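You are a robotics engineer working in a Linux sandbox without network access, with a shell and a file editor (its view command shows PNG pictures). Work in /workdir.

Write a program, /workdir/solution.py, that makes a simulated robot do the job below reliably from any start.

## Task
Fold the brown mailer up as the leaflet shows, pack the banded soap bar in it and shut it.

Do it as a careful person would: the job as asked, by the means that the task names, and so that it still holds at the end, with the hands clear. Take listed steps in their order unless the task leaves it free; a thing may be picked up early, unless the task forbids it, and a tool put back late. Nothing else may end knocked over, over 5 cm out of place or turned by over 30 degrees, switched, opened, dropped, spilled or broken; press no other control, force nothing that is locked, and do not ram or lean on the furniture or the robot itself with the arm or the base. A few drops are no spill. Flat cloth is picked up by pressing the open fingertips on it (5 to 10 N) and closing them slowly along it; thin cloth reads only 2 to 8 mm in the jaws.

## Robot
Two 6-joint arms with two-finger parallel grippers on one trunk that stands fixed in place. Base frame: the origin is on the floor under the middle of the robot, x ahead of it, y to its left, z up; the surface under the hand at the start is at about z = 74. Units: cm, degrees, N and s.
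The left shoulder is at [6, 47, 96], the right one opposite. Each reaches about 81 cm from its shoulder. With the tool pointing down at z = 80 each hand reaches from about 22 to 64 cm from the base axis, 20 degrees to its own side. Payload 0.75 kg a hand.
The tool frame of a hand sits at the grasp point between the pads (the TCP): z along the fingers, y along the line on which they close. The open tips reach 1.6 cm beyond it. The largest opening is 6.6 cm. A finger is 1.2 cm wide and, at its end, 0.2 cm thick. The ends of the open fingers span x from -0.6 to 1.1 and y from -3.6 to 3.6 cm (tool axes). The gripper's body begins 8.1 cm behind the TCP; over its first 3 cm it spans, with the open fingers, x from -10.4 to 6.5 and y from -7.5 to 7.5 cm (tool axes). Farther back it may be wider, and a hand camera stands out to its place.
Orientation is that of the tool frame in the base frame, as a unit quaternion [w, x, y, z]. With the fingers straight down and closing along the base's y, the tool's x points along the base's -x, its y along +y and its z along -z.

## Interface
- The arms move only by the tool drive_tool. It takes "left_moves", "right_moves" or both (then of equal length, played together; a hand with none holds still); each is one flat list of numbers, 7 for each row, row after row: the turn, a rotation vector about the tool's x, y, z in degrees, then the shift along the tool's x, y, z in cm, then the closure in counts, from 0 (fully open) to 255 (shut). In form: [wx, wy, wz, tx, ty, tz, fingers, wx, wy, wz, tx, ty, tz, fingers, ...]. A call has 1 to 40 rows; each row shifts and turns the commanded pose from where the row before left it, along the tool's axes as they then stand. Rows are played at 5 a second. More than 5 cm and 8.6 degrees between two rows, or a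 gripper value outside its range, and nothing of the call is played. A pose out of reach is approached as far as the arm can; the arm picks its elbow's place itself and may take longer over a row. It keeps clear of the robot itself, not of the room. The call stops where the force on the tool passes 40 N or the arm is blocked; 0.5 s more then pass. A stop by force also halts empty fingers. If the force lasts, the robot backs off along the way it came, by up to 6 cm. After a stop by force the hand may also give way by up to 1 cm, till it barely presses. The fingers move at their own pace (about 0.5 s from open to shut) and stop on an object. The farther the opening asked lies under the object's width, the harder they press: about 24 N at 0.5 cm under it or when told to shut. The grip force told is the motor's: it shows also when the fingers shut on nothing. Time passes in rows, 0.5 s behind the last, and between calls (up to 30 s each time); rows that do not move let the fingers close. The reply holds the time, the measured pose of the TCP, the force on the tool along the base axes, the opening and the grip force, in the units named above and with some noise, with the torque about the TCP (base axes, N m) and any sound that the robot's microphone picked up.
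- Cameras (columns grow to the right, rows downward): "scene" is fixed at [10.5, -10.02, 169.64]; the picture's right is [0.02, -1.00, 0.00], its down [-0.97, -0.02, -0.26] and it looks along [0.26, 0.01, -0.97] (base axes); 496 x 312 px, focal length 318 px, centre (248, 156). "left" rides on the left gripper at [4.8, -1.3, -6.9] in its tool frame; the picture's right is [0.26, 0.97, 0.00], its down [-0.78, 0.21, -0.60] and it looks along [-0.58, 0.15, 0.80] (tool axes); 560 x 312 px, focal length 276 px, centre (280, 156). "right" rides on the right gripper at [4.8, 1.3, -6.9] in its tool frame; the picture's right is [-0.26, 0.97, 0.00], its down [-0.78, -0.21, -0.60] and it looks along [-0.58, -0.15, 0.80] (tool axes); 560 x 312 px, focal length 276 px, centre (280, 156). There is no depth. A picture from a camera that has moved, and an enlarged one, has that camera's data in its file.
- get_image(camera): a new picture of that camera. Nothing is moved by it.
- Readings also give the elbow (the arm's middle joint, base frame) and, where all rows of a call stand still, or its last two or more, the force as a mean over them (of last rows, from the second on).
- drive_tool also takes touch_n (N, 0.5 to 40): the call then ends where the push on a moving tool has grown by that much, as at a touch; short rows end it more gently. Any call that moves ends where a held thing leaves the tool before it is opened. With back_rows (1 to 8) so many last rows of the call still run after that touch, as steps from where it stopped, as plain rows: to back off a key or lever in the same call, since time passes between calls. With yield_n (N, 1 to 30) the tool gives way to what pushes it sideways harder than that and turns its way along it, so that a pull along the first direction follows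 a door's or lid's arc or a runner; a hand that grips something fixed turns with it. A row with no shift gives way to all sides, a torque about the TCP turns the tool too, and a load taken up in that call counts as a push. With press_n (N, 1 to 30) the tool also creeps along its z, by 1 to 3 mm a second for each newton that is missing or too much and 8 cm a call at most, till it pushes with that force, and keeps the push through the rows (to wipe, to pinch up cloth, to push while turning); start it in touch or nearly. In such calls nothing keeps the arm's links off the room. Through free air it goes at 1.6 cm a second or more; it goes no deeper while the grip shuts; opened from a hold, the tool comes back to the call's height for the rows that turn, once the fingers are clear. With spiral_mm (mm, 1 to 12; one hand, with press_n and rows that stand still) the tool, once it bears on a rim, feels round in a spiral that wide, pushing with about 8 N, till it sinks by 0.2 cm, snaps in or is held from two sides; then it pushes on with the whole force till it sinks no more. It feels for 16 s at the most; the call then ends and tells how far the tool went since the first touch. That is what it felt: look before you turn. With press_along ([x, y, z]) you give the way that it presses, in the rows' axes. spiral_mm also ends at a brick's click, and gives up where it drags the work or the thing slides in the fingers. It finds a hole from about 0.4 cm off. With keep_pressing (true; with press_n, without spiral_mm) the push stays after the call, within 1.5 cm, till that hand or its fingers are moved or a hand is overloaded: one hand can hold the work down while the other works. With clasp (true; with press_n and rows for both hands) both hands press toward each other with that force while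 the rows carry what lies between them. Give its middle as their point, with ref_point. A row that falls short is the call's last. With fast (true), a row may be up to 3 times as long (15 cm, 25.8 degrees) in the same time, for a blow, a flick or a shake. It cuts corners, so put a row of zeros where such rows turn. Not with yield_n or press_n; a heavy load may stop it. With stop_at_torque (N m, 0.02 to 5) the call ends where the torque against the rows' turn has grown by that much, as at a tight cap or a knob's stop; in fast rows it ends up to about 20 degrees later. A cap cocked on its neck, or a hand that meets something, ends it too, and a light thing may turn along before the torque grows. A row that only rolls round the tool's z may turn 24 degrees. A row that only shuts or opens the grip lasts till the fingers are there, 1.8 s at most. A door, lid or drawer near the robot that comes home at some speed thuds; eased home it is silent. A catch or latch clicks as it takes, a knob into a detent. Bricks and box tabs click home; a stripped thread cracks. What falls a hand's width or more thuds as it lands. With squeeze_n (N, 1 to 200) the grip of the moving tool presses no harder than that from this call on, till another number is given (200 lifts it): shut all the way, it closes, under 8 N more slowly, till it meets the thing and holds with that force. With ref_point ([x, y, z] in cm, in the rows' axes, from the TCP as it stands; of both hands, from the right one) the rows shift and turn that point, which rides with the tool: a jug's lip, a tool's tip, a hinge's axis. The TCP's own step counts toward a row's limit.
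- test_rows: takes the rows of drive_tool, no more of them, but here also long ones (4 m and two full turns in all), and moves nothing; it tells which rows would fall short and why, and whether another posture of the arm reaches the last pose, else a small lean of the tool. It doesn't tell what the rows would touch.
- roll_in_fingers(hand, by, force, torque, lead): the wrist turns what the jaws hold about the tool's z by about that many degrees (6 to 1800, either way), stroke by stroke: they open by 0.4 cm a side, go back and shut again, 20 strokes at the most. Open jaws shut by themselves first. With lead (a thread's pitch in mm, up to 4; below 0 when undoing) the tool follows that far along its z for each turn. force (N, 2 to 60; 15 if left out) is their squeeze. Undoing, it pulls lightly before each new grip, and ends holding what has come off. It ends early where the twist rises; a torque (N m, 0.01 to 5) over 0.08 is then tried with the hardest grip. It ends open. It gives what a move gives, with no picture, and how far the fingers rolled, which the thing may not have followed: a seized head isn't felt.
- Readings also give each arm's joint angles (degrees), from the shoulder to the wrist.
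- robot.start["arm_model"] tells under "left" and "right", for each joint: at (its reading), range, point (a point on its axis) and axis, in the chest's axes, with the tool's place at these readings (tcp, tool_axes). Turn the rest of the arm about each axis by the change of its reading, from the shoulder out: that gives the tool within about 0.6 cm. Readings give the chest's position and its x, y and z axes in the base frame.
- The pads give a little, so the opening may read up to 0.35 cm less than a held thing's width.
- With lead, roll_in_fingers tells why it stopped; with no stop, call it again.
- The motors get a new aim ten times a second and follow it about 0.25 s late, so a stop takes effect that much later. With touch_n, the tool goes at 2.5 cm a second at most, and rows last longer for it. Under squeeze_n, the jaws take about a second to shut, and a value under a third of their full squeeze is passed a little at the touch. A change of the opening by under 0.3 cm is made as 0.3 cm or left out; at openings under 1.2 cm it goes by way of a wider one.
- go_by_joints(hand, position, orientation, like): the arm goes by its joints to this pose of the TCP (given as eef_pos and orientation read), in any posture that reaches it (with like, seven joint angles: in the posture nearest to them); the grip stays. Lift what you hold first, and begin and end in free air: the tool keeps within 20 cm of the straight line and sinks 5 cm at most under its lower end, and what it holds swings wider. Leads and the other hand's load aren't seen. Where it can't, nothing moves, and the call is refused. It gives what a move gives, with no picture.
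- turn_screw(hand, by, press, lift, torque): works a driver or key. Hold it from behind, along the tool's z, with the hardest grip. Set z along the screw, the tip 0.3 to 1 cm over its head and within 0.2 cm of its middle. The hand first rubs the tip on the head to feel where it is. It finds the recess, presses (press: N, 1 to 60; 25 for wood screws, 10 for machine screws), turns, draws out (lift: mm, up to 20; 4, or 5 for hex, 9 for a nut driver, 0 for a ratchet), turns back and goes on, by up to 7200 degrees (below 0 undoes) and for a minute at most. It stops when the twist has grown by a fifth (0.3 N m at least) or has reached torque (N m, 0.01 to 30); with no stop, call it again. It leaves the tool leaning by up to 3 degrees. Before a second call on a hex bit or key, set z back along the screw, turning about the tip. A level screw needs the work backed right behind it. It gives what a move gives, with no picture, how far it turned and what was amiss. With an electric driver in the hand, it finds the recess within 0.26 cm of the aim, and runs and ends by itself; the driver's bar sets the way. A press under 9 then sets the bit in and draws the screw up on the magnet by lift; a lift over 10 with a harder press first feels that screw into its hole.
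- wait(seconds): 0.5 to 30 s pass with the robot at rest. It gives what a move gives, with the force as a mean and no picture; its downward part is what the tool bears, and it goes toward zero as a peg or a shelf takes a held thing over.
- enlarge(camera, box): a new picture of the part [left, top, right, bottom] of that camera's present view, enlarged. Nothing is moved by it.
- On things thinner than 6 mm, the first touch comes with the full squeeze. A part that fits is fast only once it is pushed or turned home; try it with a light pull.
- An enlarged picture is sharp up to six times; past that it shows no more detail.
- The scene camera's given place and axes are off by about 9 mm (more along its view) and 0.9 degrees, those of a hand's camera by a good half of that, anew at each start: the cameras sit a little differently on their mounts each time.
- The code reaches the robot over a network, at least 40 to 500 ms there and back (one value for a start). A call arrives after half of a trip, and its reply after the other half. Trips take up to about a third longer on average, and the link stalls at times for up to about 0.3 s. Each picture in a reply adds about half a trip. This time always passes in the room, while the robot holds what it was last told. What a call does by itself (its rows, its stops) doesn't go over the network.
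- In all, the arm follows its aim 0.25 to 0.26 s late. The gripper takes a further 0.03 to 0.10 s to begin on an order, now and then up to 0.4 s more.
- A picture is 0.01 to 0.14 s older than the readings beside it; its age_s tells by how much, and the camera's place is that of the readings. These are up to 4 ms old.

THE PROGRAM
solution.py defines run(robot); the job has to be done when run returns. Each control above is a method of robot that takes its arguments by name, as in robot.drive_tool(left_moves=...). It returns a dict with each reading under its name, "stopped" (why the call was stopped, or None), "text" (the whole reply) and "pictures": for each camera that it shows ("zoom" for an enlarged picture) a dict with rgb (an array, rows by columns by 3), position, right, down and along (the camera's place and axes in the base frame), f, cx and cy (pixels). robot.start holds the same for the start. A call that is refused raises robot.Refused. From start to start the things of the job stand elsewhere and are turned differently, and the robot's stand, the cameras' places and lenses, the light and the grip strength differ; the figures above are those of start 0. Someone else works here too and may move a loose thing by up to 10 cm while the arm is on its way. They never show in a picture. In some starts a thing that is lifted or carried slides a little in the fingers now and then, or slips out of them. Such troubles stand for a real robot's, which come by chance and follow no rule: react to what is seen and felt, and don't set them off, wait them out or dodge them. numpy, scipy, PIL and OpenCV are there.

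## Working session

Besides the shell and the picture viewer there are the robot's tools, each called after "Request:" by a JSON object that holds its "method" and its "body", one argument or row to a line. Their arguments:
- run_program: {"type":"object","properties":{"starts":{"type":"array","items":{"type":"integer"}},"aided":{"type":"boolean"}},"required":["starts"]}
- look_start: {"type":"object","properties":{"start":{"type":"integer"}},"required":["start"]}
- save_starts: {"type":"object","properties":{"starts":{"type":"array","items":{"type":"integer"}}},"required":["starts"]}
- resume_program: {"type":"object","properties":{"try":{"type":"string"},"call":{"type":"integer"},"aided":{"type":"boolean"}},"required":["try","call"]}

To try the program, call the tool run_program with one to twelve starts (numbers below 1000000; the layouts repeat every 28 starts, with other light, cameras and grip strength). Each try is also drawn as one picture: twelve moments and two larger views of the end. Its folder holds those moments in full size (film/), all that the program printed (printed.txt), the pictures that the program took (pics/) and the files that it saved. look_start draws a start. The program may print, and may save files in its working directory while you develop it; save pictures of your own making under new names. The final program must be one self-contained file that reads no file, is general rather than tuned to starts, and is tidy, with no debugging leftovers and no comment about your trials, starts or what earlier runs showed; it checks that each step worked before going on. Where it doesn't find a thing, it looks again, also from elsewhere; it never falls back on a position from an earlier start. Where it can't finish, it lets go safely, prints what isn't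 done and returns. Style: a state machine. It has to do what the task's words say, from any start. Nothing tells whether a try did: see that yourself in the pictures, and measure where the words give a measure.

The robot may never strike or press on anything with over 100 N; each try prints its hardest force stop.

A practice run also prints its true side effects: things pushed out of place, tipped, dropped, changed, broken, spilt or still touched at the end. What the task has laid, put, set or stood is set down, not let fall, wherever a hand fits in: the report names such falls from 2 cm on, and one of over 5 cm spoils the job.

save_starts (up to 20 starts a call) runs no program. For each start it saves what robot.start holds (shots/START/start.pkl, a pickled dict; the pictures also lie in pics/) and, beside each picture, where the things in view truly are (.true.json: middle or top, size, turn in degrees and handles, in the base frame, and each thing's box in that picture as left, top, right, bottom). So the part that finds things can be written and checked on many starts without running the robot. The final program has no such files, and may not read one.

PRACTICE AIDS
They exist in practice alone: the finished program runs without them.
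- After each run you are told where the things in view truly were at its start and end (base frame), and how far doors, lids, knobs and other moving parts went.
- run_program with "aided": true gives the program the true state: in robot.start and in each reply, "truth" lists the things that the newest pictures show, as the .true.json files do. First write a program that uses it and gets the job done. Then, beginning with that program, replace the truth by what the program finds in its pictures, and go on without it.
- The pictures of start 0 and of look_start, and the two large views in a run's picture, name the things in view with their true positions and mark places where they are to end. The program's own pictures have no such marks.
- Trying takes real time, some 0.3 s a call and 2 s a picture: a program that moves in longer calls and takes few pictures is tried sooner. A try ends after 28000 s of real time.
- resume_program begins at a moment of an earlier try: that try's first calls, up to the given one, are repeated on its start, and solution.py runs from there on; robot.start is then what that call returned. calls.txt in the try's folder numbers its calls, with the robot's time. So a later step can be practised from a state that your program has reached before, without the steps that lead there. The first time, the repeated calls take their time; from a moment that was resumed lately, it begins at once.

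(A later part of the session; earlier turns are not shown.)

Request:
{"method": "run_program", "body": {
  "starts": [99,111,56,57,58,60,62,63,66,67,76,81],
  "aided": true
}}

```text
start 99: the program ran to its end; ended at 1250 s after 580 calls; force stops 0; side effects: none; picture: runs/120_start99/film.png
truly, at the start (base frame, cm): brown mailer middle [42.1, 7.3, 74.1], turned -63.0 degrees; banded soap bar middle [62.3, -13.3, 75.5], turned 25.0 degrees; brown mailer inside top [42.5, 7.5, 74.3], turned -63.0 degrees; brown mailer left front ear middle [30.4, 13.4, 74.1], turned to -0.0 degrees (shut 90.0, open 0.0); brown mailer left outer wall middle [36.9, 17.7, 74.1], turned to -0.0 degrees (shut 90.0, open 0.0); brown mailer left wall top middle [35.5, 20.4, 74.1], turned to -0.0 degrees (shut 90.0, open 0.0); brown mailer front wall middle [35.1, 3.8, 74.1], turned to 0.0 degrees (shut 90.0, open 0.0); brown mailer left inner wall middle [34.1, 23.1, 74.1], turned to -0.0 degrees (shut 90.0, open 0.0); brown mailer left back ear middle [44.2, 20.4, 74.1], turned to 0.0 degrees (shut 90.0, open 0.0); brown mailer right front ear middle [40.1, -5.8, 74.1], turned to -0.0 degrees (shut 90.0, open 0.0); brown mailer back wall middle [49.2, 10.9, 74.1], turned to -0.0 degrees (shut 90.0, open 0.0); brown mailer right outer wall middle [47.4, -3.0, 74.1], turned to -0.0 degrees (shut 90.0, open 0.0); brown mailer right wall top middle [48.8, -5.8, 74.1], turned to -0.0 degrees (shut 90.0, open 0.0); brown mailer right inner wall middle [50.2, -8.4, 74.1], turned to -0.0 degrees (shut 90.0, open 0.0); brown mailer left lid wing middle [51.7, 23.1, 74.1], turned to 0.0 degrees (shut 90.0, open 0.0); brown mailer lid middle [56.1, 14.4, 74.1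], turned to -0.0 degrees (shut 90.0, open 0.0)
truly, at the end (base frame, cm): brown mailer right wall top middle [34.5, -0.7, 79.7], turned to 81.0 degrees (shut 90.0, open 0.0); brown mailer left wall top middle [37.6, 16.1, 79.7], turned to 79.8 degrees (shut 90.0, open 0.0); brown mailer right outer wall middle [34.4, -1.0, 76.9], turned to 89.6 degrees (shut 90.0, open 0.0); brown mailer right inner wall middle [34.6, -0.3, 77.1], turned to 98.2 degrees (shut 90.0, open 0.0); brown mailer left outer wall middle [37.7, 16.4, 76.9], turned to 89.6 degrees (shut 90.0, open 0.0); brown mailer right lid wing middle [34.7, 0.1, 77.4], turned to 91.5 degrees (shut 90.0, open 0.0); brown mailer left inner wall middle [37.5, 15.7, 77.1], turned to 99.4 degrees (shut 90.0, open 0.0); brown mailer lid middle [36.1, 7.7, 79.4], turned to 91.3 degrees (shut 90.0, open 0.0); brown mailer back wall middle [41.1, 6.8, 76.9], turned to 91.4 degrees (shut 90.0, open 0.0); brown mailer front wall middle [30.9, 8.6, 76.9], turned to 89.1 degrees (shut 90.0, open 0.0); guest soap middle [66.3, -21.4, 76.7], turned -42.0 degrees; guest soap middle [70.6, -17.1, 76.7], turned -47.0 degrees; guest soap middle [74.8, -12.9, 76.7], turned -43.0 degrees
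truly, parts that move: brown mailer left front ear turns from 90 (shut) to 0 (open) degrees: -0 at the start, -13.2 to 151.3 on the way, 89.4 at the end; brown mailer left outer wall turns from 90 (shut) to 0 (open) degrees: -0 at the start, -1 to 90.5 on the way, 89.6 at the end; brown mailer left wall top turns from 90 (shut) to 0 (open) degrees: -0 at the start, -1.4 to 95.5 on the way, 79.8 at the end; brown mailer front wall turns from 90 (shut) to 0 (open) degrees: 0 at the start, 0 to 141.1 on the way, 89.1 at the end; brown mailer left inner wall turns from 90 (shut) to 0 (open) degrees: -0 at the start, -1.4 to 111.7 on the way, 99.4 at the end; brown mailer left back ear turns from 90 (shut) to 0 (open) degrees: 0 at the start, -24 to 141.6 on the way, 89.5 at the end; brown mailer right front ear turns from 90 (shut) to 0 (open) degrees: -0 at the start, -13.2 to 154.2 on the way, 89.4 at the end; brown mailer back wall turns from 90 (shut) to 0 (open) degrees: -0 at the start, -0 to 146.5 on the way, 91.4 at the end
   sizes [0.38 0.11 0.07 0.08 0.06 0.16 0.24 0.09 0.1  0.05 0.09 0.1  0.06 0.07 0.08 0.04]
   located [8, 8] [42.9   6.77 25.96]
   sizes [0.12 0.08 0.11 0.02 0.07 0.09 0.2  0.07 0.08 0.1  0.04 0.04 0.06 0.04 0.06 0.02 0.09]
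   located [8, 9] [43.07  6.64 26.19]

start 111: the program ran to its end; ended at 383 s after 208 calls; force stops 0; side effects: order box on the floor; picture: runs/120_start111/film.png
truly, at the start (base frame, cm): brown mailer middle [39.6, 7.7, 74.1], turned -55.0 degrees; banded soap bar middle [64.4, -12.0, 75.5], turned -128.0 degrees; brown mailer inside top [40.0, 7.9, 74.3], turned -55.0 degrees; brown mailer left outer wall middle [33.0, 17.2, 74.1], turned to -0.0 degrees (shut 90.0, open 0.0); brown mailer left wall top middle [31.2, 19.8, 74.1], turned to -0.0 degrees (shut 90.0, open 0.0); brown mailer left front ear middle [27.1, 12.1, 74.1], turned to -0.0 degrees (shut 90.0, open 0.0); brown mailer left inner wall middle [29.5, 22.2, 74.1], turned to -0.0 degrees (shut 90.0, open 0.0); brown mailer left back ear middle [39.9, 20.9, 74.1], turned to 0.0 degrees (shut 90.0, open 0.0); brown mailer front wall middle [33.2, 3.2, 74.1], turned to 0.0 degrees (shut 90.0, open 0.0); brown mailer back wall middle [46.1, 12.2, 74.1], turned to -0.0 degrees (shut 90.0, open 0.0); brown mailer left lid wing middle [47.0, 24.6, 74.1], turned to 0.0 degrees (shut 90.0, open 0.0); brown mailer lid middle [52.5, 16.6, 74.1], turned to -0.0 degrees (shut 90.0, open 0.0); brown mailer right front ear middle [39.4, -5.5, 74.1], turned to -0.0 degrees (shut 90.0, open 0.0); brown mailer right outer wall middle [46.2, -1.8, 74.1], turned to -0.0 degrees (shut 90.0, open 0.0); brown mailer right back ear middle [52.1, 3.3, 74.1], turned to 0.0 degrees (shut 90.0, open 0.0); brown mailer right wall top middle [48.0, -4.4, 74.1], turned to -0.0 degrees (shut 90.0, open 0.0)
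truly, at the end (base frame, cm): banded soap bar middle [64.4, -12.0, 75.5], turned -128.0 degrees; guest soap middle [66.3, -21.3, 76.7], turned -42.0 degrees; guest soap middle [70.6, -17.1, 76.7], turned -47.0 degrees; mailer leaflet middle [77.7, 34.8, 87.3], turned -49.0 degrees; guest soap middle [74.8, -12.9, 76.7], turned -43.0 degrees
truly, parts that move: brown mailer left outer wall turns from 90 (shut) to 0 (open) degrees: -0 at the start, -0 to 0.4 on the way, 0.1 at the end; brown mailer left wall top turns from 90 (shut) to 0 (open) degrees: -0 at the start, -0 to 0.1 on the way, 0.1 at the end; brown mailer left front ear turns from 90 (shut) to 0 (open) degrees: -0 at the start, -10.4 to -0 on the way, -0.7 at the end; brown mailer left inner wall turns from 90 (shut) to 0 (open) degrees: -0 at the start, -0 to -0 on the way, -0 at the end; brown mailer left back ear turns from 90 (shut) to 0 (open) degrees: 0 at the start, -40.8 to 0.1 on the way, -19.2 at the end; brown mailer front wall turns from 90 (shut) to 0 (open) degrees: 0 at the start, 0 to 139.8 on the way, 77.2 at the end; brown mailer back wall turns from 90 (shut) to 0 (open) degrees: -0 at the start, -0 to 151.4 on the way, 88.3 at the end; brown mailer left lid wing turns from 90 (shut) to 0 (open) degrees: 0 at the start, 0 to 0.5 on the way, 0.5 at the end
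   sizes [0.06 0.1  0.05 0.04 0.1  0.09 0.12 0.21 0.18 0.34 0.12 0.15 0.11 0.12 0.18 0.16 0.12 0.24]
   located [7, 11] [39.47  8.02 34.96]
   sizes [0.07 0.08 0.03 0.05 0.09 0.04 0.12 0.14 0.09 0.17 0.1  0.16 0.02 0.08 0.14 0.14 0.04 0.18]
   located [7, 11] [39.49  7.91 34.87]

start 56: the program ran to its end; ended at 1311 s after 603 calls; force stops 0; side effects: none; picture: runs/120_start56/film.png
truly, at the start (base frame, cm): brown mailer middle [27.5, -4.0, 74.1], turned -88.0 degrees; banded soap bar middle [35.3, -28.0, 75.5], turned 21.0 degrees; brown mailer inside top [27.9, -4.0, 74.3], turned -88.0 degrees; guest soap middle [38.8, -37.0, 76.7], turned -88.0 degrees; guest soap middle [32.8, -37.0, 76.7], turned -92.0 degrees; guest soap middle [44.8, -37.0, 76.7], turned -93.0 degrees; brown mailer left back ear middle [34.9, 6.9, 74.1], turned to 0.0 degrees (shut 90.0, open 0.0); guest soap middle [26.8, -37.0, 76.7], turned -87.0 degrees; brown mailer back wall middle [35.4, -3.8, 74.1], turned to -0.0 degrees (shut 90.0, open 0.0); brown mailer left lid wing middle [42.9, 6.1, 74.1], turned to 0.0 degrees (shut 90.0, open 0.0); brown mailer left outer wall middle [27.2, 7.6, 74.1], turned to -0.0 degrees (shut 90.0, open 0.0); brown mailer lid middle [43.1, -3.6, 74.1], turned to -0.0 degrees (shut 90.0, open 0.0); brown mailer left wall top middle [27.1, 10.6, 74.1], turned to -0.0 degrees (shut 90.0, open 0.0); brown mailer left inner wall middle [27.0, 13.6, 74.1], turned to -0.0 degrees (shut 90.0, open 0.0); washcloth middle [34.1, -57.7, 76.0], its own corners [[35.4, -57.5, 74.5], [42.9, -65.9, 74.5], [22.1, -57.0, 74.5], [34.6, -43.8, 74.6]], 40% lying open; brown mailer left front ear middle [19.4, 6.5, 74.1], turned to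 -0.0 degrees (shut 90.0, open 0.0)
truly, at the end (base frame, cm): guest soap middle [32.8, -37.0, 76.7], turned -92.0 degrees; guest soap middle [26.8, -37.0, 76.7], turned -87.0 degrees; guest soap middle [38.8, -37.0, 76.7], turned -88.0 degrees; brown mailer right wall top middle [32.8, -12.3, 79.7], turned to 80.4 degrees (shut 90.0, open 0.0); guest soap middle [44.8, -37.0, 76.7], turned -93.0 degrees; brown mailer right outer wall middle [32.8, -12.6, 76.9], turned to 89.6 degrees (shut 90.0, open 0.0); brown mailer right inner wall middle [32.8, -11.9, 77.1], turned to 98.7 degrees (shut 90.0, open 0.0); brown mailer right lid wing middle [32.9, -11.4, 77.4], turned to 93.3 degrees (shut 90.0, open 0.0); brown mailer left wall top middle [32.9, 4.7, 79.7], turned to 80.4 degrees (shut 90.0, open 0.0); brown mailer left outer wall middle [32.9, 5.1, 76.9], turned to 89.6 degrees (shut 90.0, open 0.0); brown mailer lid middle [32.9, -3.8, 79.4], turned to 91.4 degrees (shut 90.0, open 0.0); brown mailer left inner wall middle [32.9, 4.4, 77.1], turned to 98.7 degrees (shut 90.0, open 0.0); brown mailer front wall middle [27.7, -3.8, 76.9], turned to 89.2 degrees (shut 90.0, open 0.0); brown mailer tuck flap middle [28.0, -3.8, 76.8], turned to 88.1 degrees (shut 90.0, open 0.0); brown mailer back wall middle [38.0, -3.8, 76.9], turned to 91.3 degrees (shut 90.0, open 0.0); washcloth middle [34.1, -57.7, 76.0], its own corners [[35.4, -57.5, 74.5], [42.9, -65.9, 74.5], [22.1, -57.0, 74.5], [34.6, -43.8, 74.6]], 40% lying open
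truly, parts that move: brown mailer left back ear turns from 90 (shut) to 0 (open) degrees: 0 at the start, -28.1 to 142.4 on the way, 89.5 at the end; brown mailer back wall turns from 90 (shut) to 0 (open) degrees: -0 at the start, -0 to 148.4 on the way, 91.3 at the end; brown mailer left lid wing turns from 90 (shut) to 0 (open) degrees: 0 at the start, -0.5 to 163 on the way, 94.1 at the end; brown mailer left outer wall turns from 90 (shut) to 0 (open) degrees: -0 at the start, -0 to 90.5 on the way, 89.6 at the end; brown mailer lid turns from 90 (shut) to 0 (open) degrees: -0 at the start, -74.2 to 91.4 on the way, 91.4 at the end; brown mailer left wall top turns from 90 (shut) to 0 (open) degrees: -0 at the start, -0 to 98 on the way, 80.4 at the end; brown mailer left inner wall turns from 90 (shut) to 0 (open) degrees: -0 at the start, -0 to 111.4 on the way, 98.7 at the end; brown mailer left front ear turns from 90 (shut) to 0 (open) degrees: -0 at the start, -11 to 150.5 on the way, 89.4 at the end
   sizes [0.09 0.07 0.06 0.03 0.04 0.06 0.04 0.07 0.07 0.12 0.15 0.06 0.07 0.14 0.06 0.13 0.08 0.15 0.11 0.11 0.22 0.18]
   located [11, 11] [27.99 -3.84  2.31]
   sizes [0.1  0.07 0.03 0.02 0.04 0.05 0.02 0.08 0.09 0.11 0.11 0.06 0.07 0.06 0.02 0.04 0.08 0.09 0.04 0.09 0.08 0.1 ]
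   located [11, 11] [27.86 -3.8   2.08]

start 57: the program ran to its end; ended at 1226 s after 611 calls; force stops 0; side effects: none; picture: runs/120_start57/film.png
truly, at the start (base frame, cm): brown mailer middle [34.5, -7.9, 74.1], turned -114.0 degrees; banded soap bar middle [37.9, -27.5, 75.5], turned -23.0 degrees; brown mailer inside top [34.9, -8.1, 74.3], turned -114.0 degrees; guest soap middle [32.8, -37.0, 76.7], turned -92.0 degrees; guest soap middle [26.8, -37.0, 76.7], turned -87.0 degrees; guest soap middle [38.8, -37.0, 76.7], turned -88.0 degrees; brown mailer left front ear middle [31.7, 5.0, 74.1], turned to -0.0 degrees (shut 90.0, open 0.0); guest soap middle [44.8, -37.0, 76.7], turned -93.0 degrees; brown mailer front wall middle [27.3, -4.8, 74.1], turned to 0.0 degrees (shut 90.0, open 0.0); brown mailer right inner wall middle [27.4, -24.1, 74.1], turned to -0.0 degrees (shut 90.0, open 0.0); brown mailer left outer wall middle [39.1, 2.7, 74.1], turned to -0.0 degrees (shut 90.0, open 0.0); brown mailer left wall top middle [40.4, 5.6, 74.1], turned to -0.0 degrees (shut 90.0, open 0.0); brown mailer right wall top middle [28.6, -21.4, 74.1], turned to -0.0 degrees (shut 90.0, open 0.0); brown mailer right back ear middle [37.3, -20.8, 74.1], turned to 0.0 degrees (shut 90.0, open 0.0); brown mailer left inner wall middle [41.5, 8.3, 74.1], turned to -0.0 degrees (shut 90.0, open 0.0); brown mailer right outer wall middle [29.9, -18.5, 74.1], turned to -0.0 degrees (shut 90.0, open 0.0)
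truly, at the end (base frame, cm): guest soap middle [32.8, -37.0, 76.7], turned -92.0 degrees; guest soap middle [26.8, -37.0, 76.7], turned -87.0 degrees; guest soap middle [38.8, -37.0, 76.7], turned -88.0 degrees; guest soap middle [44.8, -37.0, 76.7], turned -93.0 degrees; brown mailer right wall top middle [32.9, -11.6, 79.7], turned to 80.2 degrees (shut 90.0, open 0.0); brown mailer right outer wall middle [32.9, -11.9, 76.9], turned to 89.6 degrees (shut 90.0, open 0.0); brown mailer right inner wall middle [32.9, -11.2, 77.1], turned to 98.9 degrees (shut 90.0, open 0.0); brown mailer right lid wing middle [33.0, -10.7, 77.4], turned to 93.8 degrees (shut 90.0, open 0.0); brown mailer left wall top middle [32.8, 5.4, 79.7], turned to 80.4 degrees (shut 90.0, open 0.0); brown mailer left outer wall middle [32.8, 5.8, 76.9], turned to 89.6 degrees (shut 90.0, open 0.0); brown mailer left inner wall middle [32.9, 5.0, 77.1], turned to 98.8 degrees (shut 90.0, open 0.0); brown mailer lid middle [32.9, -3.1, 79.4], turned to 91.5 degrees (shut 90.0, open 0.0); brown mailer tuck flap middle [28.0, -3.1, 76.8], turned to 88.0 degrees (shut 90.0, open 0.0); brown mailer front wall middle [27.7, -3.1, 76.9], turned to 89.3 degrees (shut 90.0, open 0.0); brown mailer back wall middle [38.0, -3.1, 76.9], turned to 91.2 degrees (shut 90.0, open 0.0); washcloth middle [34.1, -57.7, 76.0], its own corners [[35.4, -57.5, 74.5], [42.9, -65.9, 74.5], [22.1, -57.0, 74.5], [34.6, -43.8, 74.6]], 40% lying open
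truly, parts that move: brown mailer left front ear turns from 90 (shut) to 0 (open) degrees: -0 at the start, -9.2 to 147.3 on the way, 89.4 at the end; brown mailer front wall turns from 90 (shut) to 0 (open) degrees: 0 at the start, 0 to 139.1 on the way, 89.3 at the end; brown mailer right inner wall turns from 90 (shut) to 0 (open) degrees: -0 at the start, -0 to 109.7 on the way, 98.9 at the end; brown mailer left outer wall turns from 90 (shut) to 0 (open) degrees: -0 at the start, -0 to 90.5 on the way, 89.6 at the end; brown mailer left wall top turns from 90 (shut) to 0 (open) degrees: -0 at the start, -0 to 95.7 on the way, 80.4 at the end; brown mailer right wall top turns from 90 (shut) to 0 (open) degrees: -0 at the start, -0 to 98.3 on the way, 80.2 at the end; brown mailer right back ear turns from 90 (shut) to 0 (open) degrees: 0 at the start, -25.1 to 141.8 on the way, 89.5 at the end; brown mailer left inner wall turns from 90 (shut) to 0 (open) degrees: -0 at the start, -0.1 to 110.8 on the way, 98.8 at the end
   sizes [0.16 0.1  0.15 0.13 0.06 0.1  0.11 0.24 0.06 0.11 0.12 0.04 0.07 0.16 0.11 0.05 0.15 0.12 1.11 0.09 0.17 0.12]
   sizes [0.16 0.1  0.15 0.13 0.06 0.1  0.11 0.24 0.06 0.11 0.12 0.05 0.05 0.22 0.11 0.06 0.09 0.12 0.05 0.12 0.08]
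   located [11, 10] [ 34.47  -8.15 -24.06]
   sizes [0.1  0.06 0.05 0.13 0.06 0.05 0.08 0.12 0.05 0.11 0.11 0.04 0.06 0.19 0.07 0.04 0.07 0.12 0.07 0.06 0.1  0.07]
   located [11, 11] [ 34.45  -8.19 -23.78]

start 58: the program ran to its end; ended at 1422 s after 630 calls; force stops 0; side effects: none; picture: runs/120_start58/film.png
truly, at the start (base frame, cm): brown mailer middle [31.6, -8.0, 74.1], turned -67.0 degrees; banded soap bar middle [47.4, -28.9, 75.5], turned 5.0 degrees; brown mailer inside top [32.0, -7.9, 74.3], turned -67.0 degrees; brown mailer left outer wall middle [27.0, 2.6, 74.1], turned to -0.0 degrees (shut 90.0, open 0.0); brown mailer left wall top middle [25.8, 5.4, 74.1], turned to -0.0 degrees (shut 90.0, open 0.0); brown mailer left front ear middle [20.2, -1.3, 74.1], turned to -0.0 degrees (shut 90.0, open 0.0); brown mailer left back ear middle [34.5, 4.9, 74.1], turned to 0.0 degrees (shut 90.0, open 0.0); brown mailer left inner wall middle [24.6, 8.2, 74.1], turned to -0.0 degrees (shut 90.0, open 0.0); brown mailer front wall middle [24.4, -11.2, 74.1], turned to 0.0 degrees (shut 90.0, open 0.0); brown mailer back wall middle [38.9, -4.9, 74.1], turned to -0.0 degrees (shut 90.0, open 0.0); brown mailer left lid wing middle [42.2, 7.1, 74.1], turned to 0.0 degrees (shut 90.0, open 0.0); brown mailer lid middle [46.0, -1.8, 74.1], turned to -0.0 degrees (shut 90.0, open 0.0); brown mailer right outer wall middle [36.2, -18.7, 74.1], turned to -0.0 degrees (shut 90.0, open 0.0); brown mailer right front ear middle [28.8, -21.0, 74.1], turned to -0.0 degrees (shut 90.0, open 0.0); brown mailer right back ear middle [43.0, -14.8, 74.1], turned to 0.0 degrees (shut 90.0, open 0.0); guest soap middle [38.8, -37.0, 76.7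], turned -88.0 degrees
truly, at the end (base frame, cm): guest soap middle [32.8, -37.0, 76.7], turned -92.0 degrees; guest soap middle [26.8, -37.0, 76.7], turned -87.0 degrees; guest soap middle [38.8, -37.0, 76.7], turned -88.0 degrees; brown mailer right wall top middle [32.4, -11.9, 79.7], turned to 81.1 degrees (shut 90.0, open 0.0); guest soap middle [44.8, -37.0, 76.7], turned -93.0 degrees; brown mailer right outer wall middle [32.4, -12.2, 76.9], turned to 89.6 degrees (shut 90.0, open 0.0); brown mailer right inner wall middle [32.4, -11.5, 77.1], turned to 98.0 degrees (shut 90.0, open 0.0); brown mailer right lid wing middle [32.4, -10.9, 77.4], turned to 93.5 degrees (shut 90.0, open 0.0); brown mailer left wall top middle [32.1, 5.2, 79.7], turned to 81.2 degrees (shut 90.0, open 0.0); brown mailer left outer wall middle [32.1, 5.5, 76.9], turned to 89.6 degrees (shut 90.0, open 0.0); brown mailer left inner wall middle [32.1, 4.8, 77.1], turned to 98.0 degrees (shut 90.0, open 0.0); brown mailer lid middle [32.3, -3.3, 79.4], turned to 91.4 degrees (shut 90.0, open 0.0); brown mailer tuck flap middle [27.3, -3.4, 76.8], turned to 88.1 degrees (shut 90.0, open 0.0); brown mailer front wall middle [27.0, -3.4, 76.9], turned to 89.2 degrees (shut 90.0, open 0.0); brown mailer back wall middle [37.3, -3.3, 76.9], turned to 91.2 degrees (shut 90.0, open 0.0); washcloth middle [34.1, -57.7, 76.0], its own corners [[35.4, -57.5, 74.5], [42.9, -65.9, 74.5], [22.1, -57.0, 74.5], [34.6, -43.8, 74.6]], 40% lying open
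truly, parts that move: brown mailer left outer wall turns from 90 (shut) to 0 (open) degrees: -0 at the start, -0 to 90.5 on the way, 89.6 at the end; brown mailer left wall top turns from 90 (shut) to 0 (open) degrees: -0 at the start, -0 to 97.4 on the way, 81.2 at the end; brown mailer left front ear turns from 90 (shut) to 0 (open) degrees: -0 at the start, -8.3 to 149.8 on the way, 89.4 at the end; brown mailer left back ear turns from 90 (shut) to 0 (open) degrees: 0 at the start, -27.8 to 136.9 on the way, 89.5 at the end; brown mailer left inner wall turns from 90 (shut) to 0 (open) degrees: -0 at the start, -0 to 109.6 on the way, 98 at the end; brown mailer front wall turns from 90 (shut) to 0 (open) degrees: 0 at the start, 0 to 138.7 on the way, 89.2 at the end; brown mailer back wall turns from 90 (shut) to 0 (open) degrees: -0 at the start, -0 to 148.1 on the way, 91.2 at the end; brown mailer left lid wing turns from 90 (shut) to 0 (open) degrees: 0 at the start, -0.4 to 162.8 on the way, 94.4 at the end
   sizes [0.05 0.02 0.13 0.04 0.01 0.09 0.11 0.02 0.06 0.24 0.1  0.07 0.07 0.06 0.08 0.06 0.03 0.07 0.07 0.07 0.07 0.12]
   located [11, 11] [31.64 -8.44 22.92]
   sizes [0.06 0.02 0.15 0.02 0.05 0.05 0.08 0.03 0.07 0.18 0.07 0.09 0.06 0.05 0.08 0.06 0.02 0.08 0.02 0.08 0.06 0.07]
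   located [11, 11] [31.63 -8.46 22.9 ]

start 60: the program ran to its end; ended at 1322 s after 624 calls; force stops 0; side effects: none; picture: runs/120_start60/film.png
truly, at the start (base frame, cm): brown mailer middle [33.5, -5.3, 74.1], turned -74.0 degrees; banded soap bar middle [48.6, -24.6, 75.5], turned 178.0 degrees; brown mailer inside top [33.9, -5.2, 74.3], turned -74.0 degrees; guest soap middle [44.8, -37.0, 76.7], turned -93.0 degrees; brown mailer left outer wall middle [30.4, 5.8, 74.1], turned to -0.0 degrees (shut 90.0, open 0.0); brown mailer left back ear middle [38.1, 7.1, 74.1], turned to 0.0 degrees (shut 90.0, open 0.0); brown mailer left wall top middle [29.6, 8.8, 74.1], turned to -0.0 degrees (shut 90.0, open 0.0); brown mailer back wall middle [41.1, -3.2, 74.1], turned to -0.0 degrees (shut 90.0, open 0.0); brown mailer left inner wall middle [28.8, 11.7, 74.1], turned to -0.0 degrees (shut 90.0, open 0.0); brown mailer left front ear middle [23.2, 2.9, 74.1], turned to -0.0 degrees (shut 90.0, open 0.0); brown mailer left lid wing middle [46.1, 8.2, 74.1], turned to 0.0 degrees (shut 90.0, open 0.0); brown mailer front wall middle [25.9, -7.4, 74.1], turned to 0.0 degrees (shut 90.0, open 0.0); brown mailer lid middle [48.6, -1.2, 74.1], turned to -0.0 degrees (shut 90.0, open 0.0); brown mailer right inner wall middle [38.2, -22.4, 74.1], turned to -0.0 degrees (shut 90.0, open 0.0); brown mailer right wall top middle [37.4, -19.5, 74.1], turned to -0.0 degrees (shut 90.0, open 0.0); brown mailer right back ear middle [43.9, -13.6, 74.1], turned to 0.0 degrees (shut 90.0, open 0.0)
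truly, at the end (base frame, cm): guest soap middle [32.8, -37.0, 76.7], turned -92.0 degrees; guest soap middle [26.8, -37.0, 76.7], turned -87.0 degrees; guest soap middle [38.8, -37.0, 76.7], turned -88.0 degrees; brown mailer right wall top middle [31.9, -12.5, 79.7], turned to 80.7 degrees (shut 90.0, open 0.0); guest soap middle [44.8, -37.0, 76.7], turned -93.0 degrees; brown mailer right outer wall middle [31.9, -12.8, 76.9], turned to 89.6 degrees (shut 90.0, open 0.0); brown mailer right inner wall middle [31.9, -12.1, 77.1], turned to 98.4 degrees (shut 90.0, open 0.0); brown mailer right lid wing middle [31.9, -11.6, 77.4], turned to 92.9 degrees (shut 90.0, open 0.0); brown mailer left wall top middle [31.9, 4.5, 79.7], turned to 80.2 degrees (shut 90.0, open 0.0); brown mailer left outer wall middle [31.9, 4.9, 76.9], turned to 89.6 degrees (shut 90.0, open 0.0); brown mailer lid middle [31.9, -4.0, 79.4], turned to 91.3 degrees (shut 90.0, open 0.0); brown mailer left inner wall middle [31.9, 4.2, 77.1], turned to 98.9 degrees (shut 90.0, open 0.0); brown mailer tuck flap middle [27.0, -4.0, 76.8], turned to 88.2 degrees (shut 90.0, open 0.0); brown mailer front wall middle [26.7, -4.0, 76.9], turned to 89.1 degrees (shut 90.0, open 0.0); brown mailer back wall middle [37.0, -4.0, 76.9], turned to 91.3 degrees (shut 90.0, open 0.0); washcloth middle [34.1, -57.7, 76.0], its own corners [[35.4, -57.5, 74.5], [42.9, -65.9, 74.5], [22.1, -57.0, 74.5], [34.6, -43.8, 74.6]], 40% lying open
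truly, parts that move: brown mailer left outer wall turns from 90 (shut) to 0 (open) degrees: -0 at the start, -0 to 90.5 on the way, 89.6 at the end; brown mailer left back ear turns from 90 (shut) to 0 (open) degrees: 0 at the start, -32.3 to 137.8 on the way, 89.5 at the end; brown mailer left wall top turns from 90 (shut) to 0 (open) degrees: -0 at the start, -0 to 95 on the way, 80.2 at the end; brown mailer back wall turns from 90 (shut) to 0 (open) degrees: -0 at the start, -0 to 149.3 on the way, 91.3 at the end; brown mailer left inner wall turns from 90 (shut) to 0 (open) degrees: -0 at the start, -0 to 111.3 on the way, 98.9 at the end; brown mailer left front ear turns from 90 (shut) to 0 (open) degrees: -0 at the start, -5.1 to 149.5 on the way, 89.4 at the end; brown mailer left lid wing turns from 90 (shut) to 0 (open) degrees: 0 at the start, -0.7 to 161.1 on the way, 93.2 at the end; brown mailer front wall turns from 90 (shut) to 0 (open) degrees: 0 at the start, 0 to 137.1 on the way, 89.1 at the end
   sizes [0.36 0.08 0.35 0.14 0.61 0.42 0.15 0.08 0.06 0.04 0.16 0.46 0.24 0.15 0.24 1.89 0.19 0.09 0.16 0.08]
   sizes [0.36 0.08 0.35 0.14 0.61 0.42 0.15 0.09 0.06 0.06 0.13 0.48 0.18 0.08 0.22 0.27 0.12 0.15 0.04]
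   sizes [0.34 0.12 0.25 0.07 0.41 0.18 0.06 0.04 0.06 0.13 0.48 0.18 0.08 0.22 0.27 0.12 0.15 0.04]
   sizes [0.34 0.12 0.25 0.07 0.41 0.18 0.06 0.04 0.08 0.16 0.15 0.03 0.17 0.31 0.11 0.15 0.04]
   sizes [0.34 0.07 0.24 0.05 0.11 0.1  0.06 0.08 0.16 0.15 0.04 0.17 0.31 0.11 0.15 0.04]
   located [7, 9] [33.71 -4.56 16.25]
   sizes [0.16 0.05 0.12 0.1  0.06 0.09 0.07 0.11 0.1  0.08 0.11 0.11 0.12 0.15 0.13 0.04 0.11 0.18 0.1  0.07 0.16 0.06]
   located [11, 11] [33.77 -4.61 16.13]

start 62: the program ran to its end; ended at 1235 s after 621 calls; force stops 0; side effects: none; picture: runs/120_start62/film.png
truly, at the start (base frame, cm): brown mailer middle [36.9, -3.6, 74.1], turned -101.0 degrees; banded soap bar middle [39.4, -32.4, 75.5], turned 11.0 degrees; brown mailer inside top [37.2, -3.7, 74.3], turned -101.0 degrees; guest soap middle [38.8, -42.0, 76.7], turned -88.0 degrees; guest soap middle [44.8, -42.0, 76.7], turned -93.0 degrees; guest soap middle [32.8, -42.0, 76.7], turned -92.0 degrees; guest soap middle [26.8, -42.0, 76.7], turned -87.0 degrees; brown mailer left outer wall middle [39.1, 7.8, 74.1], turned to -0.0 degrees (shut 90.0, open 0.0); brown mailer left front ear middle [31.3, 8.4, 74.1], turned to -0.0 degrees (shut 90.0, open 0.0); brown mailer front wall middle [29.1, -2.1, 74.1], turned to 0.0 degrees (shut 90.0, open 0.0); brown mailer left wall top middle [39.7, 10.8, 74.1], turned to -0.0 degrees (shut 90.0, open 0.0); brown mailer left back ear middle [46.6, 5.4, 74.1], turned to 0.0 degrees (shut 90.0, open 0.0); brown mailer left inner wall middle [40.3, 13.7, 74.1], turned to -0.0 degrees (shut 90.0, open 0.0); brown mailer back wall middle [44.6, -5.2, 74.1], turned to -0.0 degrees (shut 90.0, open 0.0); brown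 mailer right inner wall middle [33.4, -20.9, 74.1], turned to -0.0 degrees (shut 90.0, open 0.0); brown mailer right front ear middle [27.1, -12.6, 74.1], turned to -0.0 degrees (shut 90.0, open 0.0)
truly, at the end (base frame, cm): brown mailer middle [32.9, -6.9, 74.1], turned -90.0 degrees; guest soap middle [32.8, -42.0, 76.7], turned -92.0 degrees; guest soap middle [26.8, -42.0, 76.7], turned -87.0 degrees; guest soap middle [38.8, -42.0, 76.7], turned -88.0 degrees; guest soap middle [44.8, -42.0, 76.7], turned -93.0 degrees; brown mailer right wall top middle [33.0, -15.5, 79.7], turned to 81.5 degrees (shut 90.0, open 0.0); brown mailer right outer wall middle [33.0, -15.8, 76.9], turned to 89.5 degrees (shut 90.0, open 0.0); brown mailer right inner wall middle [33.0, -15.1, 77.1], turned to 97.7 degrees (shut 90.0, open 0.0); brown mailer right lid wing middle [33.1, -14.5, 77.4], turned to 93.8 degrees (shut 90.0, open 0.0); brown mailer left wall top middle [32.9, 1.6, 79.7], turned to 81.7 degrees (shut 90.0, open 0.0); brown mailer left outer wall middle [32.9, 1.9, 76.9], turned to 89.5 degrees (shut 90.0, open 0.0); brown mailer left inner wall middle [32.9, 1.2, 77.1], turned to 97.5 degrees (shut 90.0, open 0.0); brown mailer lid middle [33.0, -6.9, 79.4], turned to 91.3 degrees (shut 90.0, open 0.0); brown mailer tuck flap middle [28.1, -7.0, 76.8], turned to 88.2 degrees (shut 90.0, open 0.0); brown mailer front wall middle [27.7, -7.0, 76.9], turned to 89.1 degrees (shut 90.0, open 0.0); brown mailer back wall middle [38.0, -6.9, 76.9], turned to 91.3 degrees (shut 90.0, open 0.0)
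truly, parts that move: brown mailer left outer wall turns from 90 (shut) to 0 (open) degrees: -0 at the start, -0 to 90.5 on the way, 89.5 at the end; brown mailer left front ear turns from 90 (shut) to 0 (open) degrees: -0 at the start, -11 to 149 on the way, 89.4 at the end; brown mailer front wall turns from 90 (shut) to 0 (open) degrees: 0 at the start, 0 to 140 on the way, 89.1 at the end; brown mailer left wall top turns from 90 (shut) to 0 (open) degrees: -0 at the start, -0 to 97.9 on the way, 81.7 at the end; brown mailer left back ear turns from 90 (shut) to 0 (open) degrees: 0 at the start, -28.5 to 142 on the way, 89.5 at the end; brown mailer left inner wall turns from 90 (shut) to 0 (open) degrees: -0 at the start, -0 to 110.9 on the way, 97.5 at the end; brown mailer back wall turns from 90 (shut) to 0 (open) degrees: -0 at the start, -0 to 148.4 on the way, 91.3 at the end; brown mailer right inner wall turns from 90 (shut) to 0 (open) degrees: -0 at the start, -0 to 111.3 on the way, 97.7 at the end
   sizes [0.07 0.07 0.15 0.09 0.08 0.09 0.04 0.13 0.14 0.08 0.07 0.13 0.17 0.57 0.19 0.98 0.13 0.19 0.17]
   sizes [0.07 0.07 0.15 0.09 0.08 0.09 0.04 0.13 0.14 0.08 0.07 0.13 0.18 0.57 0.21 0.08 0.15 0.09]
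   sizes [0.07 0.07 0.15 0.09 0.08 0.1  0.04 0.13 0.14 0.08 0.06 0.18 0.11 0.1  0.12 0.13 0.06]
   located [11, 6] [ 36.48  -3.01 -11.14]
   sizes [0.06 0.07 0.08 0.07 0.06 0.09 0.06 0.07 0.11 0.13 0.09 0.17 0.04 0.12 0.05 0.06 0.09 0.06 0.21 0.1  0.14 0.15]
   located [11, 11] [ 36.57  -3.05 -11.24]

start 63: the program ran to its end; ended at 1450 s after 572 calls; force stops 0; side effects: none; picture: runs/120_start63/film.png
truly, at the start (base frame, cm): brown mailer middle [26.8, -5.1, 74.1], turned -92.0 degrees; banded soap bar middle [35.9, -32.7, 75.5], turned 170.0 degrees; brown mailer inside top [27.2, -5.1, 74.3], turned -92.0 degrees; guest soap middle [32.8, -42.0, 76.7], turned -92.0 degrees; guest soap middle [26.8, -42.0, 76.7], turned -87.0 degrees; guest soap middle [38.8, -42.0, 76.7], turned -88.0 degrees; brown mailer left outer wall middle [27.1, 6.5, 74.1], turned to -0.0 degrees (shut 90.0, open 0.0); guest soap middle [44.8, -42.0, 76.7], turned -93.0 degrees; brown mailer back wall middle [34.7, -5.3, 74.1], turned to -0.0 degrees (shut 90.0, open 0.0); brown mailer left back ear middle [34.9, 5.4, 74.1], turned to 0.0 degrees (shut 90.0, open 0.0); brown mailer left wall top middle [27.2, 9.6, 74.1], turned to -0.0 degrees (shut 90.0, open 0.0); brown mailer right inner wall middle [26.3, -22.7, 74.1], turned to -0.0 degrees (shut 90.0, open 0.0); brown mailer left front ear middle [19.4, 5.9, 74.1], turned to -0.0 degrees (shut 90.0, open 0.0); brown mailer front wall middle [19.0, -4.9, 74.1], turned to -0.0 degrees (shut 90.0, open 0.0); brown mailer left inner wall middle [27.3, 12.6, 74.1], turned to -0.0 degrees (shut 90.0, open 0.0); brown mailer right wall top middle [26.4, -19.7, 74.1], turned to -0.0 degrees (shut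 90.0, open 0.0)
truly, at the end (base frame, cm): guest soap middle [32.8, -42.0, 76.7], turned -92.0 degrees; guest soap middle [26.8, -42.0, 76.7], turned -87.0 degrees; guest soap middle [38.8, -42.0, 76.7], turned -88.0 degrees; brown mailer right wall top middle [32.8, -15.7, 79.7], turned to 80.0 degrees (shut 90.0, open 0.0); guest soap middle [44.8, -42.0, 76.7], turned -93.0 degrees; brown mailer right outer wall middle [32.8, -16.0, 76.9], turned to 89.6 degrees (shut 90.0, open 0.0); brown mailer right inner wall middle [32.8, -15.3, 77.1], turned to 99.2 degrees (shut 90.0, open 0.0); brown mailer right lid wing middle [32.9, -14.8, 77.4], turned to 92.0 degrees (shut 90.0, open 0.0); brown mailer left wall top middle [32.7, 1.4, 79.7], turned to 81.2 degrees (shut 90.0, open 0.0); brown mailer left outer wall middle [32.7, 1.7, 76.9], turned to 89.6 degrees (shut 90.0, open 0.0); brown mailer left inner wall middle [32.7, 1.0, 77.1], turned to 98.0 degrees (shut 90.0, open 0.0); brown mailer lid middle [32.8, -7.2, 79.4], turned to 91.3 degrees (shut 90.0, open 0.0); brown mailer tuck flap middle [27.9, -7.2, 76.8], turned to 88.2 degrees (shut 90.0, open 0.0); brown mailer front wall middle [27.6, -7.2, 76.9], turned to 89.1 degrees (shut 90.0, open 0.0); brown mailer back wall middle [37.9, -7.1, 76.9], turned to 91.4 degrees (shut 90.0, open 0.0); washcloth middle [34.1, -62.7, 76.0], its own corners [[35.4, -62.5, 74.5], [42.9, -70.9, 74.5], [22.1, -62.0, 74.5], [34.6, -48.8, 74.6]], 40% lying open
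truly, parts that move: brown mailer left outer wall turns from 90 (shut) to 0 (open) degrees: -0 at the start, -0 to 90.5 on the way, 89.6 at the end; brown mailer back wall turns from 90 (shut) to 0 (open) degrees: -0 at the start, -0 to 149.3 on the way, 91.4 at the end; brown mailer left back ear turns from 90 (shut) to 0 (open) degrees: 0 at the start, -32.2 to 137.9 on the way, 89.5 at the end; brown mailer left wall top turns from 90 (shut) to 0 (open) degrees: -0 at the start, -0 to 98.5 on the way, 81.2 at the end; brown mailer right inner wall turns from 90 (shut) to 0 (open) degrees: -0 at the start, -0 to 111.4 on the way, 99.2 at the end; brown mailer left front ear turns from 90 (shut) to 0 (open) degrees: -0 at the start, -10.1 to 152 on the way, 89.4 at the end; brown mailer front wall turns from 90 (shut) to 0 (open) degrees: -0 at the start, -0 to 139.6 on the way, 89.1 at the end; brown mailer left inner wall turns from 90 (shut) to 0 (open) degrees: -0 at the start, -0 to 111.3 on the way, 98 at the end
   sizes [0.05 0.1  0.03 0.08 0.03 0.08 0.07 0.1  0.1  0.03 0.05 0.03 0.06 0.12 0.03 0.07 0.01]
   located [9, 8] [26.57 -5.31 -1.83]
   sizes [0.04 0.06 0.04 0.04 0.05 0.02 0.08 0.09 0.08 0.04 0.06 0.04 0.04 0.06 0.15 0.02 0.07 0.03]
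   located [9, 9] [26.56 -5.23 -1.71]

start 66: the program ran to its end; ended at 1341 s after 599 calls; force stops 0; side effects: none; picture: runs/120_start66/film.png
truly, at the start (base frame, cm): brown mailer middle [32.0, 3.1, 74.1], turned -71.0 degrees; banded soap bar middle [34.0, -23.9, 75.5], turned 14.0 degrees; brown mailer inside top [32.4, 3.2, 74.3], turned -71.0 degrees; guest soap middle [32.8, -32.0, 76.7], turned -92.0 degrees; guest soap middle [38.8, -32.0, 76.7], turned -88.0 degrees; brown mailer left back ear middle [35.8, 15.8, 74.1], turned to 0.0 degrees (shut 90.0, open 0.0); brown mailer left outer wall middle [28.2, 14.0, 74.1], turned to -0.0 degrees (shut 90.0, open 0.0); brown mailer left wall top middle [27.1, 16.9, 74.1], turned to -0.0 degrees (shut 90.0, open 0.0); brown mailer right inner wall middle [37.9, -13.6, 74.1], turned to -0.0 degrees (shut 90.0, open 0.0); brown mailer back wall middle [39.5, 5.7, 74.1], turned to -0.0 degrees (shut 90.0, open 0.0); guest soap middle [26.8, -32.0, 76.7], turned -87.0 degrees; guest soap middle [44.8, -32.0, 76.7], turned -93.0 degrees; brown mailer right wall top middle [36.9, -10.8, 74.1], turned to -0.0 degrees (shut 90.0, open 0.0); brown mailer left inner wall middle [26.1, 19.8, 74.1], turned to -0.0 degrees (shut 90.0, open 0.0); brown mailer left lid wing middle [43.6, 17.4, 74.1], turned to 0.0 degrees (shut 90.0, open 0.0); brown mailer left front ear middle [21.1, 10.6, 74.1], turned to -0.0 degrees (shut 90.0, open 0.0)
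truly, at the end (base frame, cm): brown mailer middle [32.0, -1.3, 74.1], turned -89.0 degrees; guest soap middle [32.8, -32.0, 76.7], turned -92.0 degrees; guest soap middle [26.8, -32.0, 76.7], turned -87.0 degrees; guest soap middle [38.8, -32.0, 76.7], turned -88.0 degrees; guest soap middle [44.8, -32.0, 76.7], turned -93.0 degrees; brown mailer right wall top middle [32.0, -9.8, 79.7], turned to 81.8 degrees (shut 90.0, open 0.0); brown mailer right outer wall middle [32.0, -10.2, 76.9], turned to 89.5 degrees (shut 90.0, open 0.0); brown mailer right inner wall middle [32.0, -9.5, 77.1], turned to 97.3 degrees (shut 90.0, open 0.0); brown mailer right lid wing middle [32.1, -8.9, 77.4], turned to 93.9 degrees (shut 90.0, open 0.0); brown mailer left wall top middle [31.9, 7.2, 79.7], turned to 81.3 degrees (shut 90.0, open 0.0); brown mailer left outer wall middle [31.9, 7.5, 76.9], turned to 89.6 degrees (shut 90.0, open 0.0); brown mailer left inner wall middle [31.9, 6.8, 77.1], turned to 97.9 degrees (shut 90.0, open 0.0); brown mailer lid middle [32.0, -1.3, 79.4], turned to 91.4 degrees (shut 90.0, open 0.0); washcloth middle [34.1, -52.7, 76.0], its own corners [[35.4, -52.5, 74.5], [42.8, -60.9, 74.5], [22.0, -52.0, 74.5], [34.6, -38.8, 74.6]], 40% lying open; brown mailer tuck flap middle [27.1, -1.4, 76.8], turned to 88.1 degrees (shut 90.0, open 0.0); brown mailer front wall middle [26.8, -1.4, 76.9], turned to 89.2 degrees (shut 90.0, open 0.0)
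truly, parts that move: brown mailer left back ear turns from 90 (shut) to 0 (open) degrees: 0 at the start, -28.2 to 138.7 on the way, 89.5 at the end; brown mailer left outer wall turns from 90 (shut) to 0 (open) degrees: -0 at the start, -0 to 90.5 on the way, 89.6 at the end; brown mailer left wall top turns from 90 (shut) to 0 (open) degrees: -0 at the start, -0.1 to 97.9 on the way, 81.3 at the end; brown mailer right inner wall turns from 90 (shut) to 0 (open) degrees: -0 at the start, -0 to 109.4 on the way, 97.3 at the end; brown mailer back wall turns from 90 (shut) to 0 (open) degrees: -0 at the start, -0 to 148.4 on the way, 91.2 at the end; brown mailer right wall top turns from 90 (shut) to 0 (open) degrees: -0 at the start, -0 to 98.3 on the way, 81.8 at the end; brown mailer left inner wall turns from 90 (shut) to 0 (open) degrees: -0 at the start, -0.1 to 109.5 on the way, 97.9 at the end; brown mailer left lid wing turns from 90 (shut) to 0 (open) degrees: 0 at the start, -0.7 to 161.7 on the way, 93.4 at the end
   sizes [0.12 0.02 0.05 0.09 0.1  0.05 0.12 0.05 0.06 0.03 0.13 0.04 0.04 0.14 0.17 0.51 0.03 0.08 0.05 0.07]
   sizes [0.12 0.02 0.05 0.09 0.1  0.05 0.12 0.05 0.06 0.03 0.13 0.09 0.06 0.06 0.12 0.06 0.08 0.05 0.04]
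   located [11, 8] [32.14  2.8  19.28]
   sizes [0.12 0.02 0.07 0.09 0.11 0.09 0.1  0.04 0.07 0.02 0.12 0.08 0.06 0.04 0.1  0.09 0.05 0.09 0.07 0.06]
   located [11, 9] [32.17  2.81 19.18]

start 67: the program ran to its end; ended at 1437 s after 580 calls; force stops 0; side effects: none; picture: runs/120_start67/film.png
truly, at the start (base frame, cm): brown mailer middle [35.5, -3.7, 74.1], turned -120.0 degrees; banded soap bar middle [39.2, -31.0, 75.5], turned 34.0 degrees; brown mailer inside top [35.8, -3.9, 74.3], turned -120.0 degrees; brown mailer left front ear middle [34.1, 9.4, 74.1], turned to -0.0 degrees (shut 90.0, open 0.0); brown mailer left outer wall middle [41.3, 6.3, 74.1], turned to -0.0 degrees (shut 90.0, open 0.0); brown mailer front wall middle [28.7, 0.2, 74.1], turned to 0.0 degrees (shut 90.0, open 0.0); brown mailer left wall top middle [42.8, 9.0, 74.1], turned to -0.0 degrees (shut 90.0, open 0.0); brown mailer left inner wall middle [44.3, 11.6, 74.1], turned to -0.0 degrees (shut 90.0, open 0.0); brown mailer left back ear middle [47.6, 1.7, 74.1], turned to 0.0 degrees (shut 90.0, open 0.0); brown mailer back wall middle [42.3, -7.7, 74.1], turned to -0.0 degrees (shut 90.0, open 0.0); guest soap middle [38.8, -42.0, 76.7], turned -88.0 degrees; guest soap middle [44.8, -42.0, 76.7], turned -93.0 degrees; brown mailer right front ear middle [23.4, -9.1, 74.1], turned to -0.0 degrees (shut 90.0, open 0.0); brown mailer right outer wall middle [29.7, -13.8, 74.1], turned to -0.0 degrees (shut 90.0, open 0.0); guest soap middle [26.8, -42.0, 76.7], turned -87.0 degrees; brown mailer left lid wing middle [53.9, -3.2, 74.1], turned to 0.0 degrees (shut 90.0, open 0.0)
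truly, at the end (base frame, cm): brown mailer middle [32.8, -6.7, 74.1], turned -90.0 degrees; guest soap middle [32.8, -42.0, 76.7], turned -92.0 degrees; guest soap middle [26.8, -42.0, 76.7], turned -87.0 degrees; guest soap middle [38.8, -42.0, 76.7], turned -88.0 degrees; brown mailer right wall top middle [32.7, -15.3, 79.7], turned to 80.1 degrees (shut 90.0, open 0.0); guest soap middle [44.8, -42.0, 76.7], turned -93.0 degrees; brown mailer right outer wall middle [32.7, -15.6, 76.9], turned to 89.6 degrees (shut 90.0, open 0.0); brown mailer right inner wall middle [32.7, -14.9, 77.1], turned to 99.0 degrees (shut 90.0, open 0.0); brown mailer right lid wing middle [32.8, -14.3, 77.4], turned to 94.9 degrees (shut 90.0, open 0.0); brown mailer left wall top middle [32.8, 1.8, 79.7], turned to 82.9 degrees (shut 90.0, open 0.0); brown mailer left outer wall middle [32.8, 2.1, 76.9], turned to 89.5 degrees (shut 90.0, open 0.0); brown mailer left inner wall middle [32.8, 1.4, 77.1], turned to 96.3 degrees (shut 90.0, open 0.0); brown mailer lid middle [32.8, -6.7, 79.4], turned to 91.3 degrees (shut 90.0, open 0.0); brown mailer tuck flap middle [27.9, -6.7, 76.8], turned to 88.2 degrees (shut 90.0, open 0.0); brown mailer front wall middle [27.6, -6.7, 76.9], turned to 89.1 degrees (shut 90.0, open 0.0); brown mailer back wall middle [37.9, -6.8, 76.9], turned to 91.3 degrees (shut 90.0, open 0.0)
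truly, parts that move: brown mailer left front ear turns from 90 (shut) to 0 (open) degrees: -0 at the start, -7.1 to 149 on the way, 89.4 at the end; brown mailer left outer wall turns from 90 (shut) to 0 (open) degrees: -0 at the start, -0 to 90.5 on the way, 89.5 at the end; brown mailer front wall turns from 90 (shut) to 0 (open) degrees: 0 at the start, 0 to 138.2 on the way, 89.1 at the end; brown mailer left wall top turns from 90 (shut) to 0 (open) degrees: -0 at the start, -0 to 98 on the way, 82.9 at the end; brown mailer left inner wall turns from 90 (shut) to 0 (open) degrees: -0 at the start, -0.1 to 110.5 on the way, 96.3 at the end; brown mailer left back ear turns from 90 (shut) to 0 (open) degrees: 0 at the start, -29.3 to 137.7 on the way, 89.5 at the end; brown mailer back wall turns from 90 (shut) to 0 (open) degrees: -0 at the start, -0 to 148.6 on the way, 91.3 at the end; brown mailer right front ear turns from 90 (shut) to 0 (open) degrees: -0 at the start, -7.1 to 147.8 on the way, 89.4 at the end
   sizes [0.09 0.07 0.05 0.06 0.05 0.01 0.05 0.08 0.03 0.09 0.13 0.07 0.06 0.18 0.07 0.09 0.06 0.03 0.11 0.1  0.12]
   located [11, 10] [ 35.16  -3.81 -30.  ]
   sizes [0.09 0.06 0.06 0.06 0.05 0.01 0.05 0.08 0.03 0.1  0.12 0.06 0.07 0.19 0.07 0.09 0.06 0.03 0.11 0.06 0.14]
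   located [11, 10] [ 35.19  -3.81 -29.99]

start 76: the program ran to its end; ended at 1295 s after 599 calls; force stops 0; side effects: none; picture: runs/120_start76/film.png
truly, at the start (base frame, cm): brown mailer middle [34.3, 3.7, 74.1], turned -61.0 degrees; banded soap bar middle [31.9, -23.7, 75.5], turned -13.0 degrees; brown mailer inside top [34.7, 3.9, 74.3], turned -61.0 degrees; brown mailer right front ear middle [32.8, -9.4, 74.1], turned to -0.0 degrees (shut 90.0, open 0.0); brown mailer left outer wall middle [28.7, 13.8, 74.1], turned to -0.0 degrees (shut 90.0, open 0.0); brown mailer left back ear middle [35.9, 16.9, 74.1], turned to 0.0 degrees (shut 90.0, open 0.0); brown mailer left wall top middle [27.2, 16.5, 74.1], turned to -0.0 degrees (shut 90.0, open 0.0); guest soap middle [32.8, -32.0, 76.7], turned -92.0 degrees; brown mailer back wall middle [41.3, 7.6, 74.1], turned to -0.0 degrees (shut 90.0, open 0.0); brown mailer right wall top middle [41.5, -9.1, 74.1], turned to -0.0 degrees (shut 90.0, open 0.0); guest soap middle [26.8, -32.0, 76.7], turned -87.0 degrees; brown mailer right inner wall middle [43.0, -11.7, 74.1], turned to -0.0 degrees (shut 90.0, open 0.0); brown mailer right outer wall middle [40.0, -6.4, 74.1], turned to -0.0 degrees (shut 90.0, open 0.0); brown mailer left inner wall middle [25.7, 19.1, 74.1], turned to -0.0 degrees (shut 90.0, open 0.0); guest soap middle [38.8, -32.0, 76.7], turned -88.0 degrees; brown mailer left front ear middle [22.3, 9.3, 74.1], turned to -0.0 degrees (shut 90.0, open 0.0)
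truly, at the end (base frame, cm): brown mailer middle [32.6, -1.9, 74.1], turned -90.0 degrees; guest soap middle [32.8, -32.0, 76.7], turned -92.0 degrees; guest soap middle [26.8, -32.0, 76.7], turned -87.0 degrees; guest soap middle [38.8, -32.0, 76.7], turned -88.0 degrees; guest soap middle [44.8, -32.0, 76.7], turned -93.0 degrees; brown mailer right wall top middle [32.6, -10.4, 79.7], turned to 80.6 degrees (shut 90.0, open 0.0); brown mailer right outer wall middle [32.6, -10.8, 76.9], turned to 89.6 degrees (shut 90.0, open 0.0); brown mailer right inner wall middle [32.6, -10.0, 77.1], turned to 98.6 degrees (shut 90.0, open 0.0); brown mailer right lid wing middle [32.7, -9.6, 77.4], turned to 90.1 degrees (shut 90.0, open 0.0); brown mailer left wall top middle [32.6, 6.6, 79.7], turned to 80.0 degrees (shut 90.0, open 0.0); brown mailer left outer wall middle [32.6, 6.9, 76.9], turned to 89.6 degrees (shut 90.0, open 0.0); brown mailer left inner wall middle [32.6, 6.2, 77.1], turned to 99.1 degrees (shut 90.0, open 0.0); brown mailer lid middle [32.6, -1.9, 79.4], turned to 91.3 degrees (shut 90.0, open 0.0); washcloth middle [34.1, -52.7, 76.0], its own corners [[35.4, -52.5, 74.5], [42.9, -60.9, 74.5], [22.1, -52.0, 74.5], [34.6, -38.8, 74.6]], 40% lying open; brown mailer tuck flap middle [27.7, -1.9, 76.8], turned to 88.3 degrees (shut 90.0, open 0.0); brown mailer front wall middle [27.4, -1.9, 76.9], turned to 89.1 degrees (shut 90.0, open 0.0)
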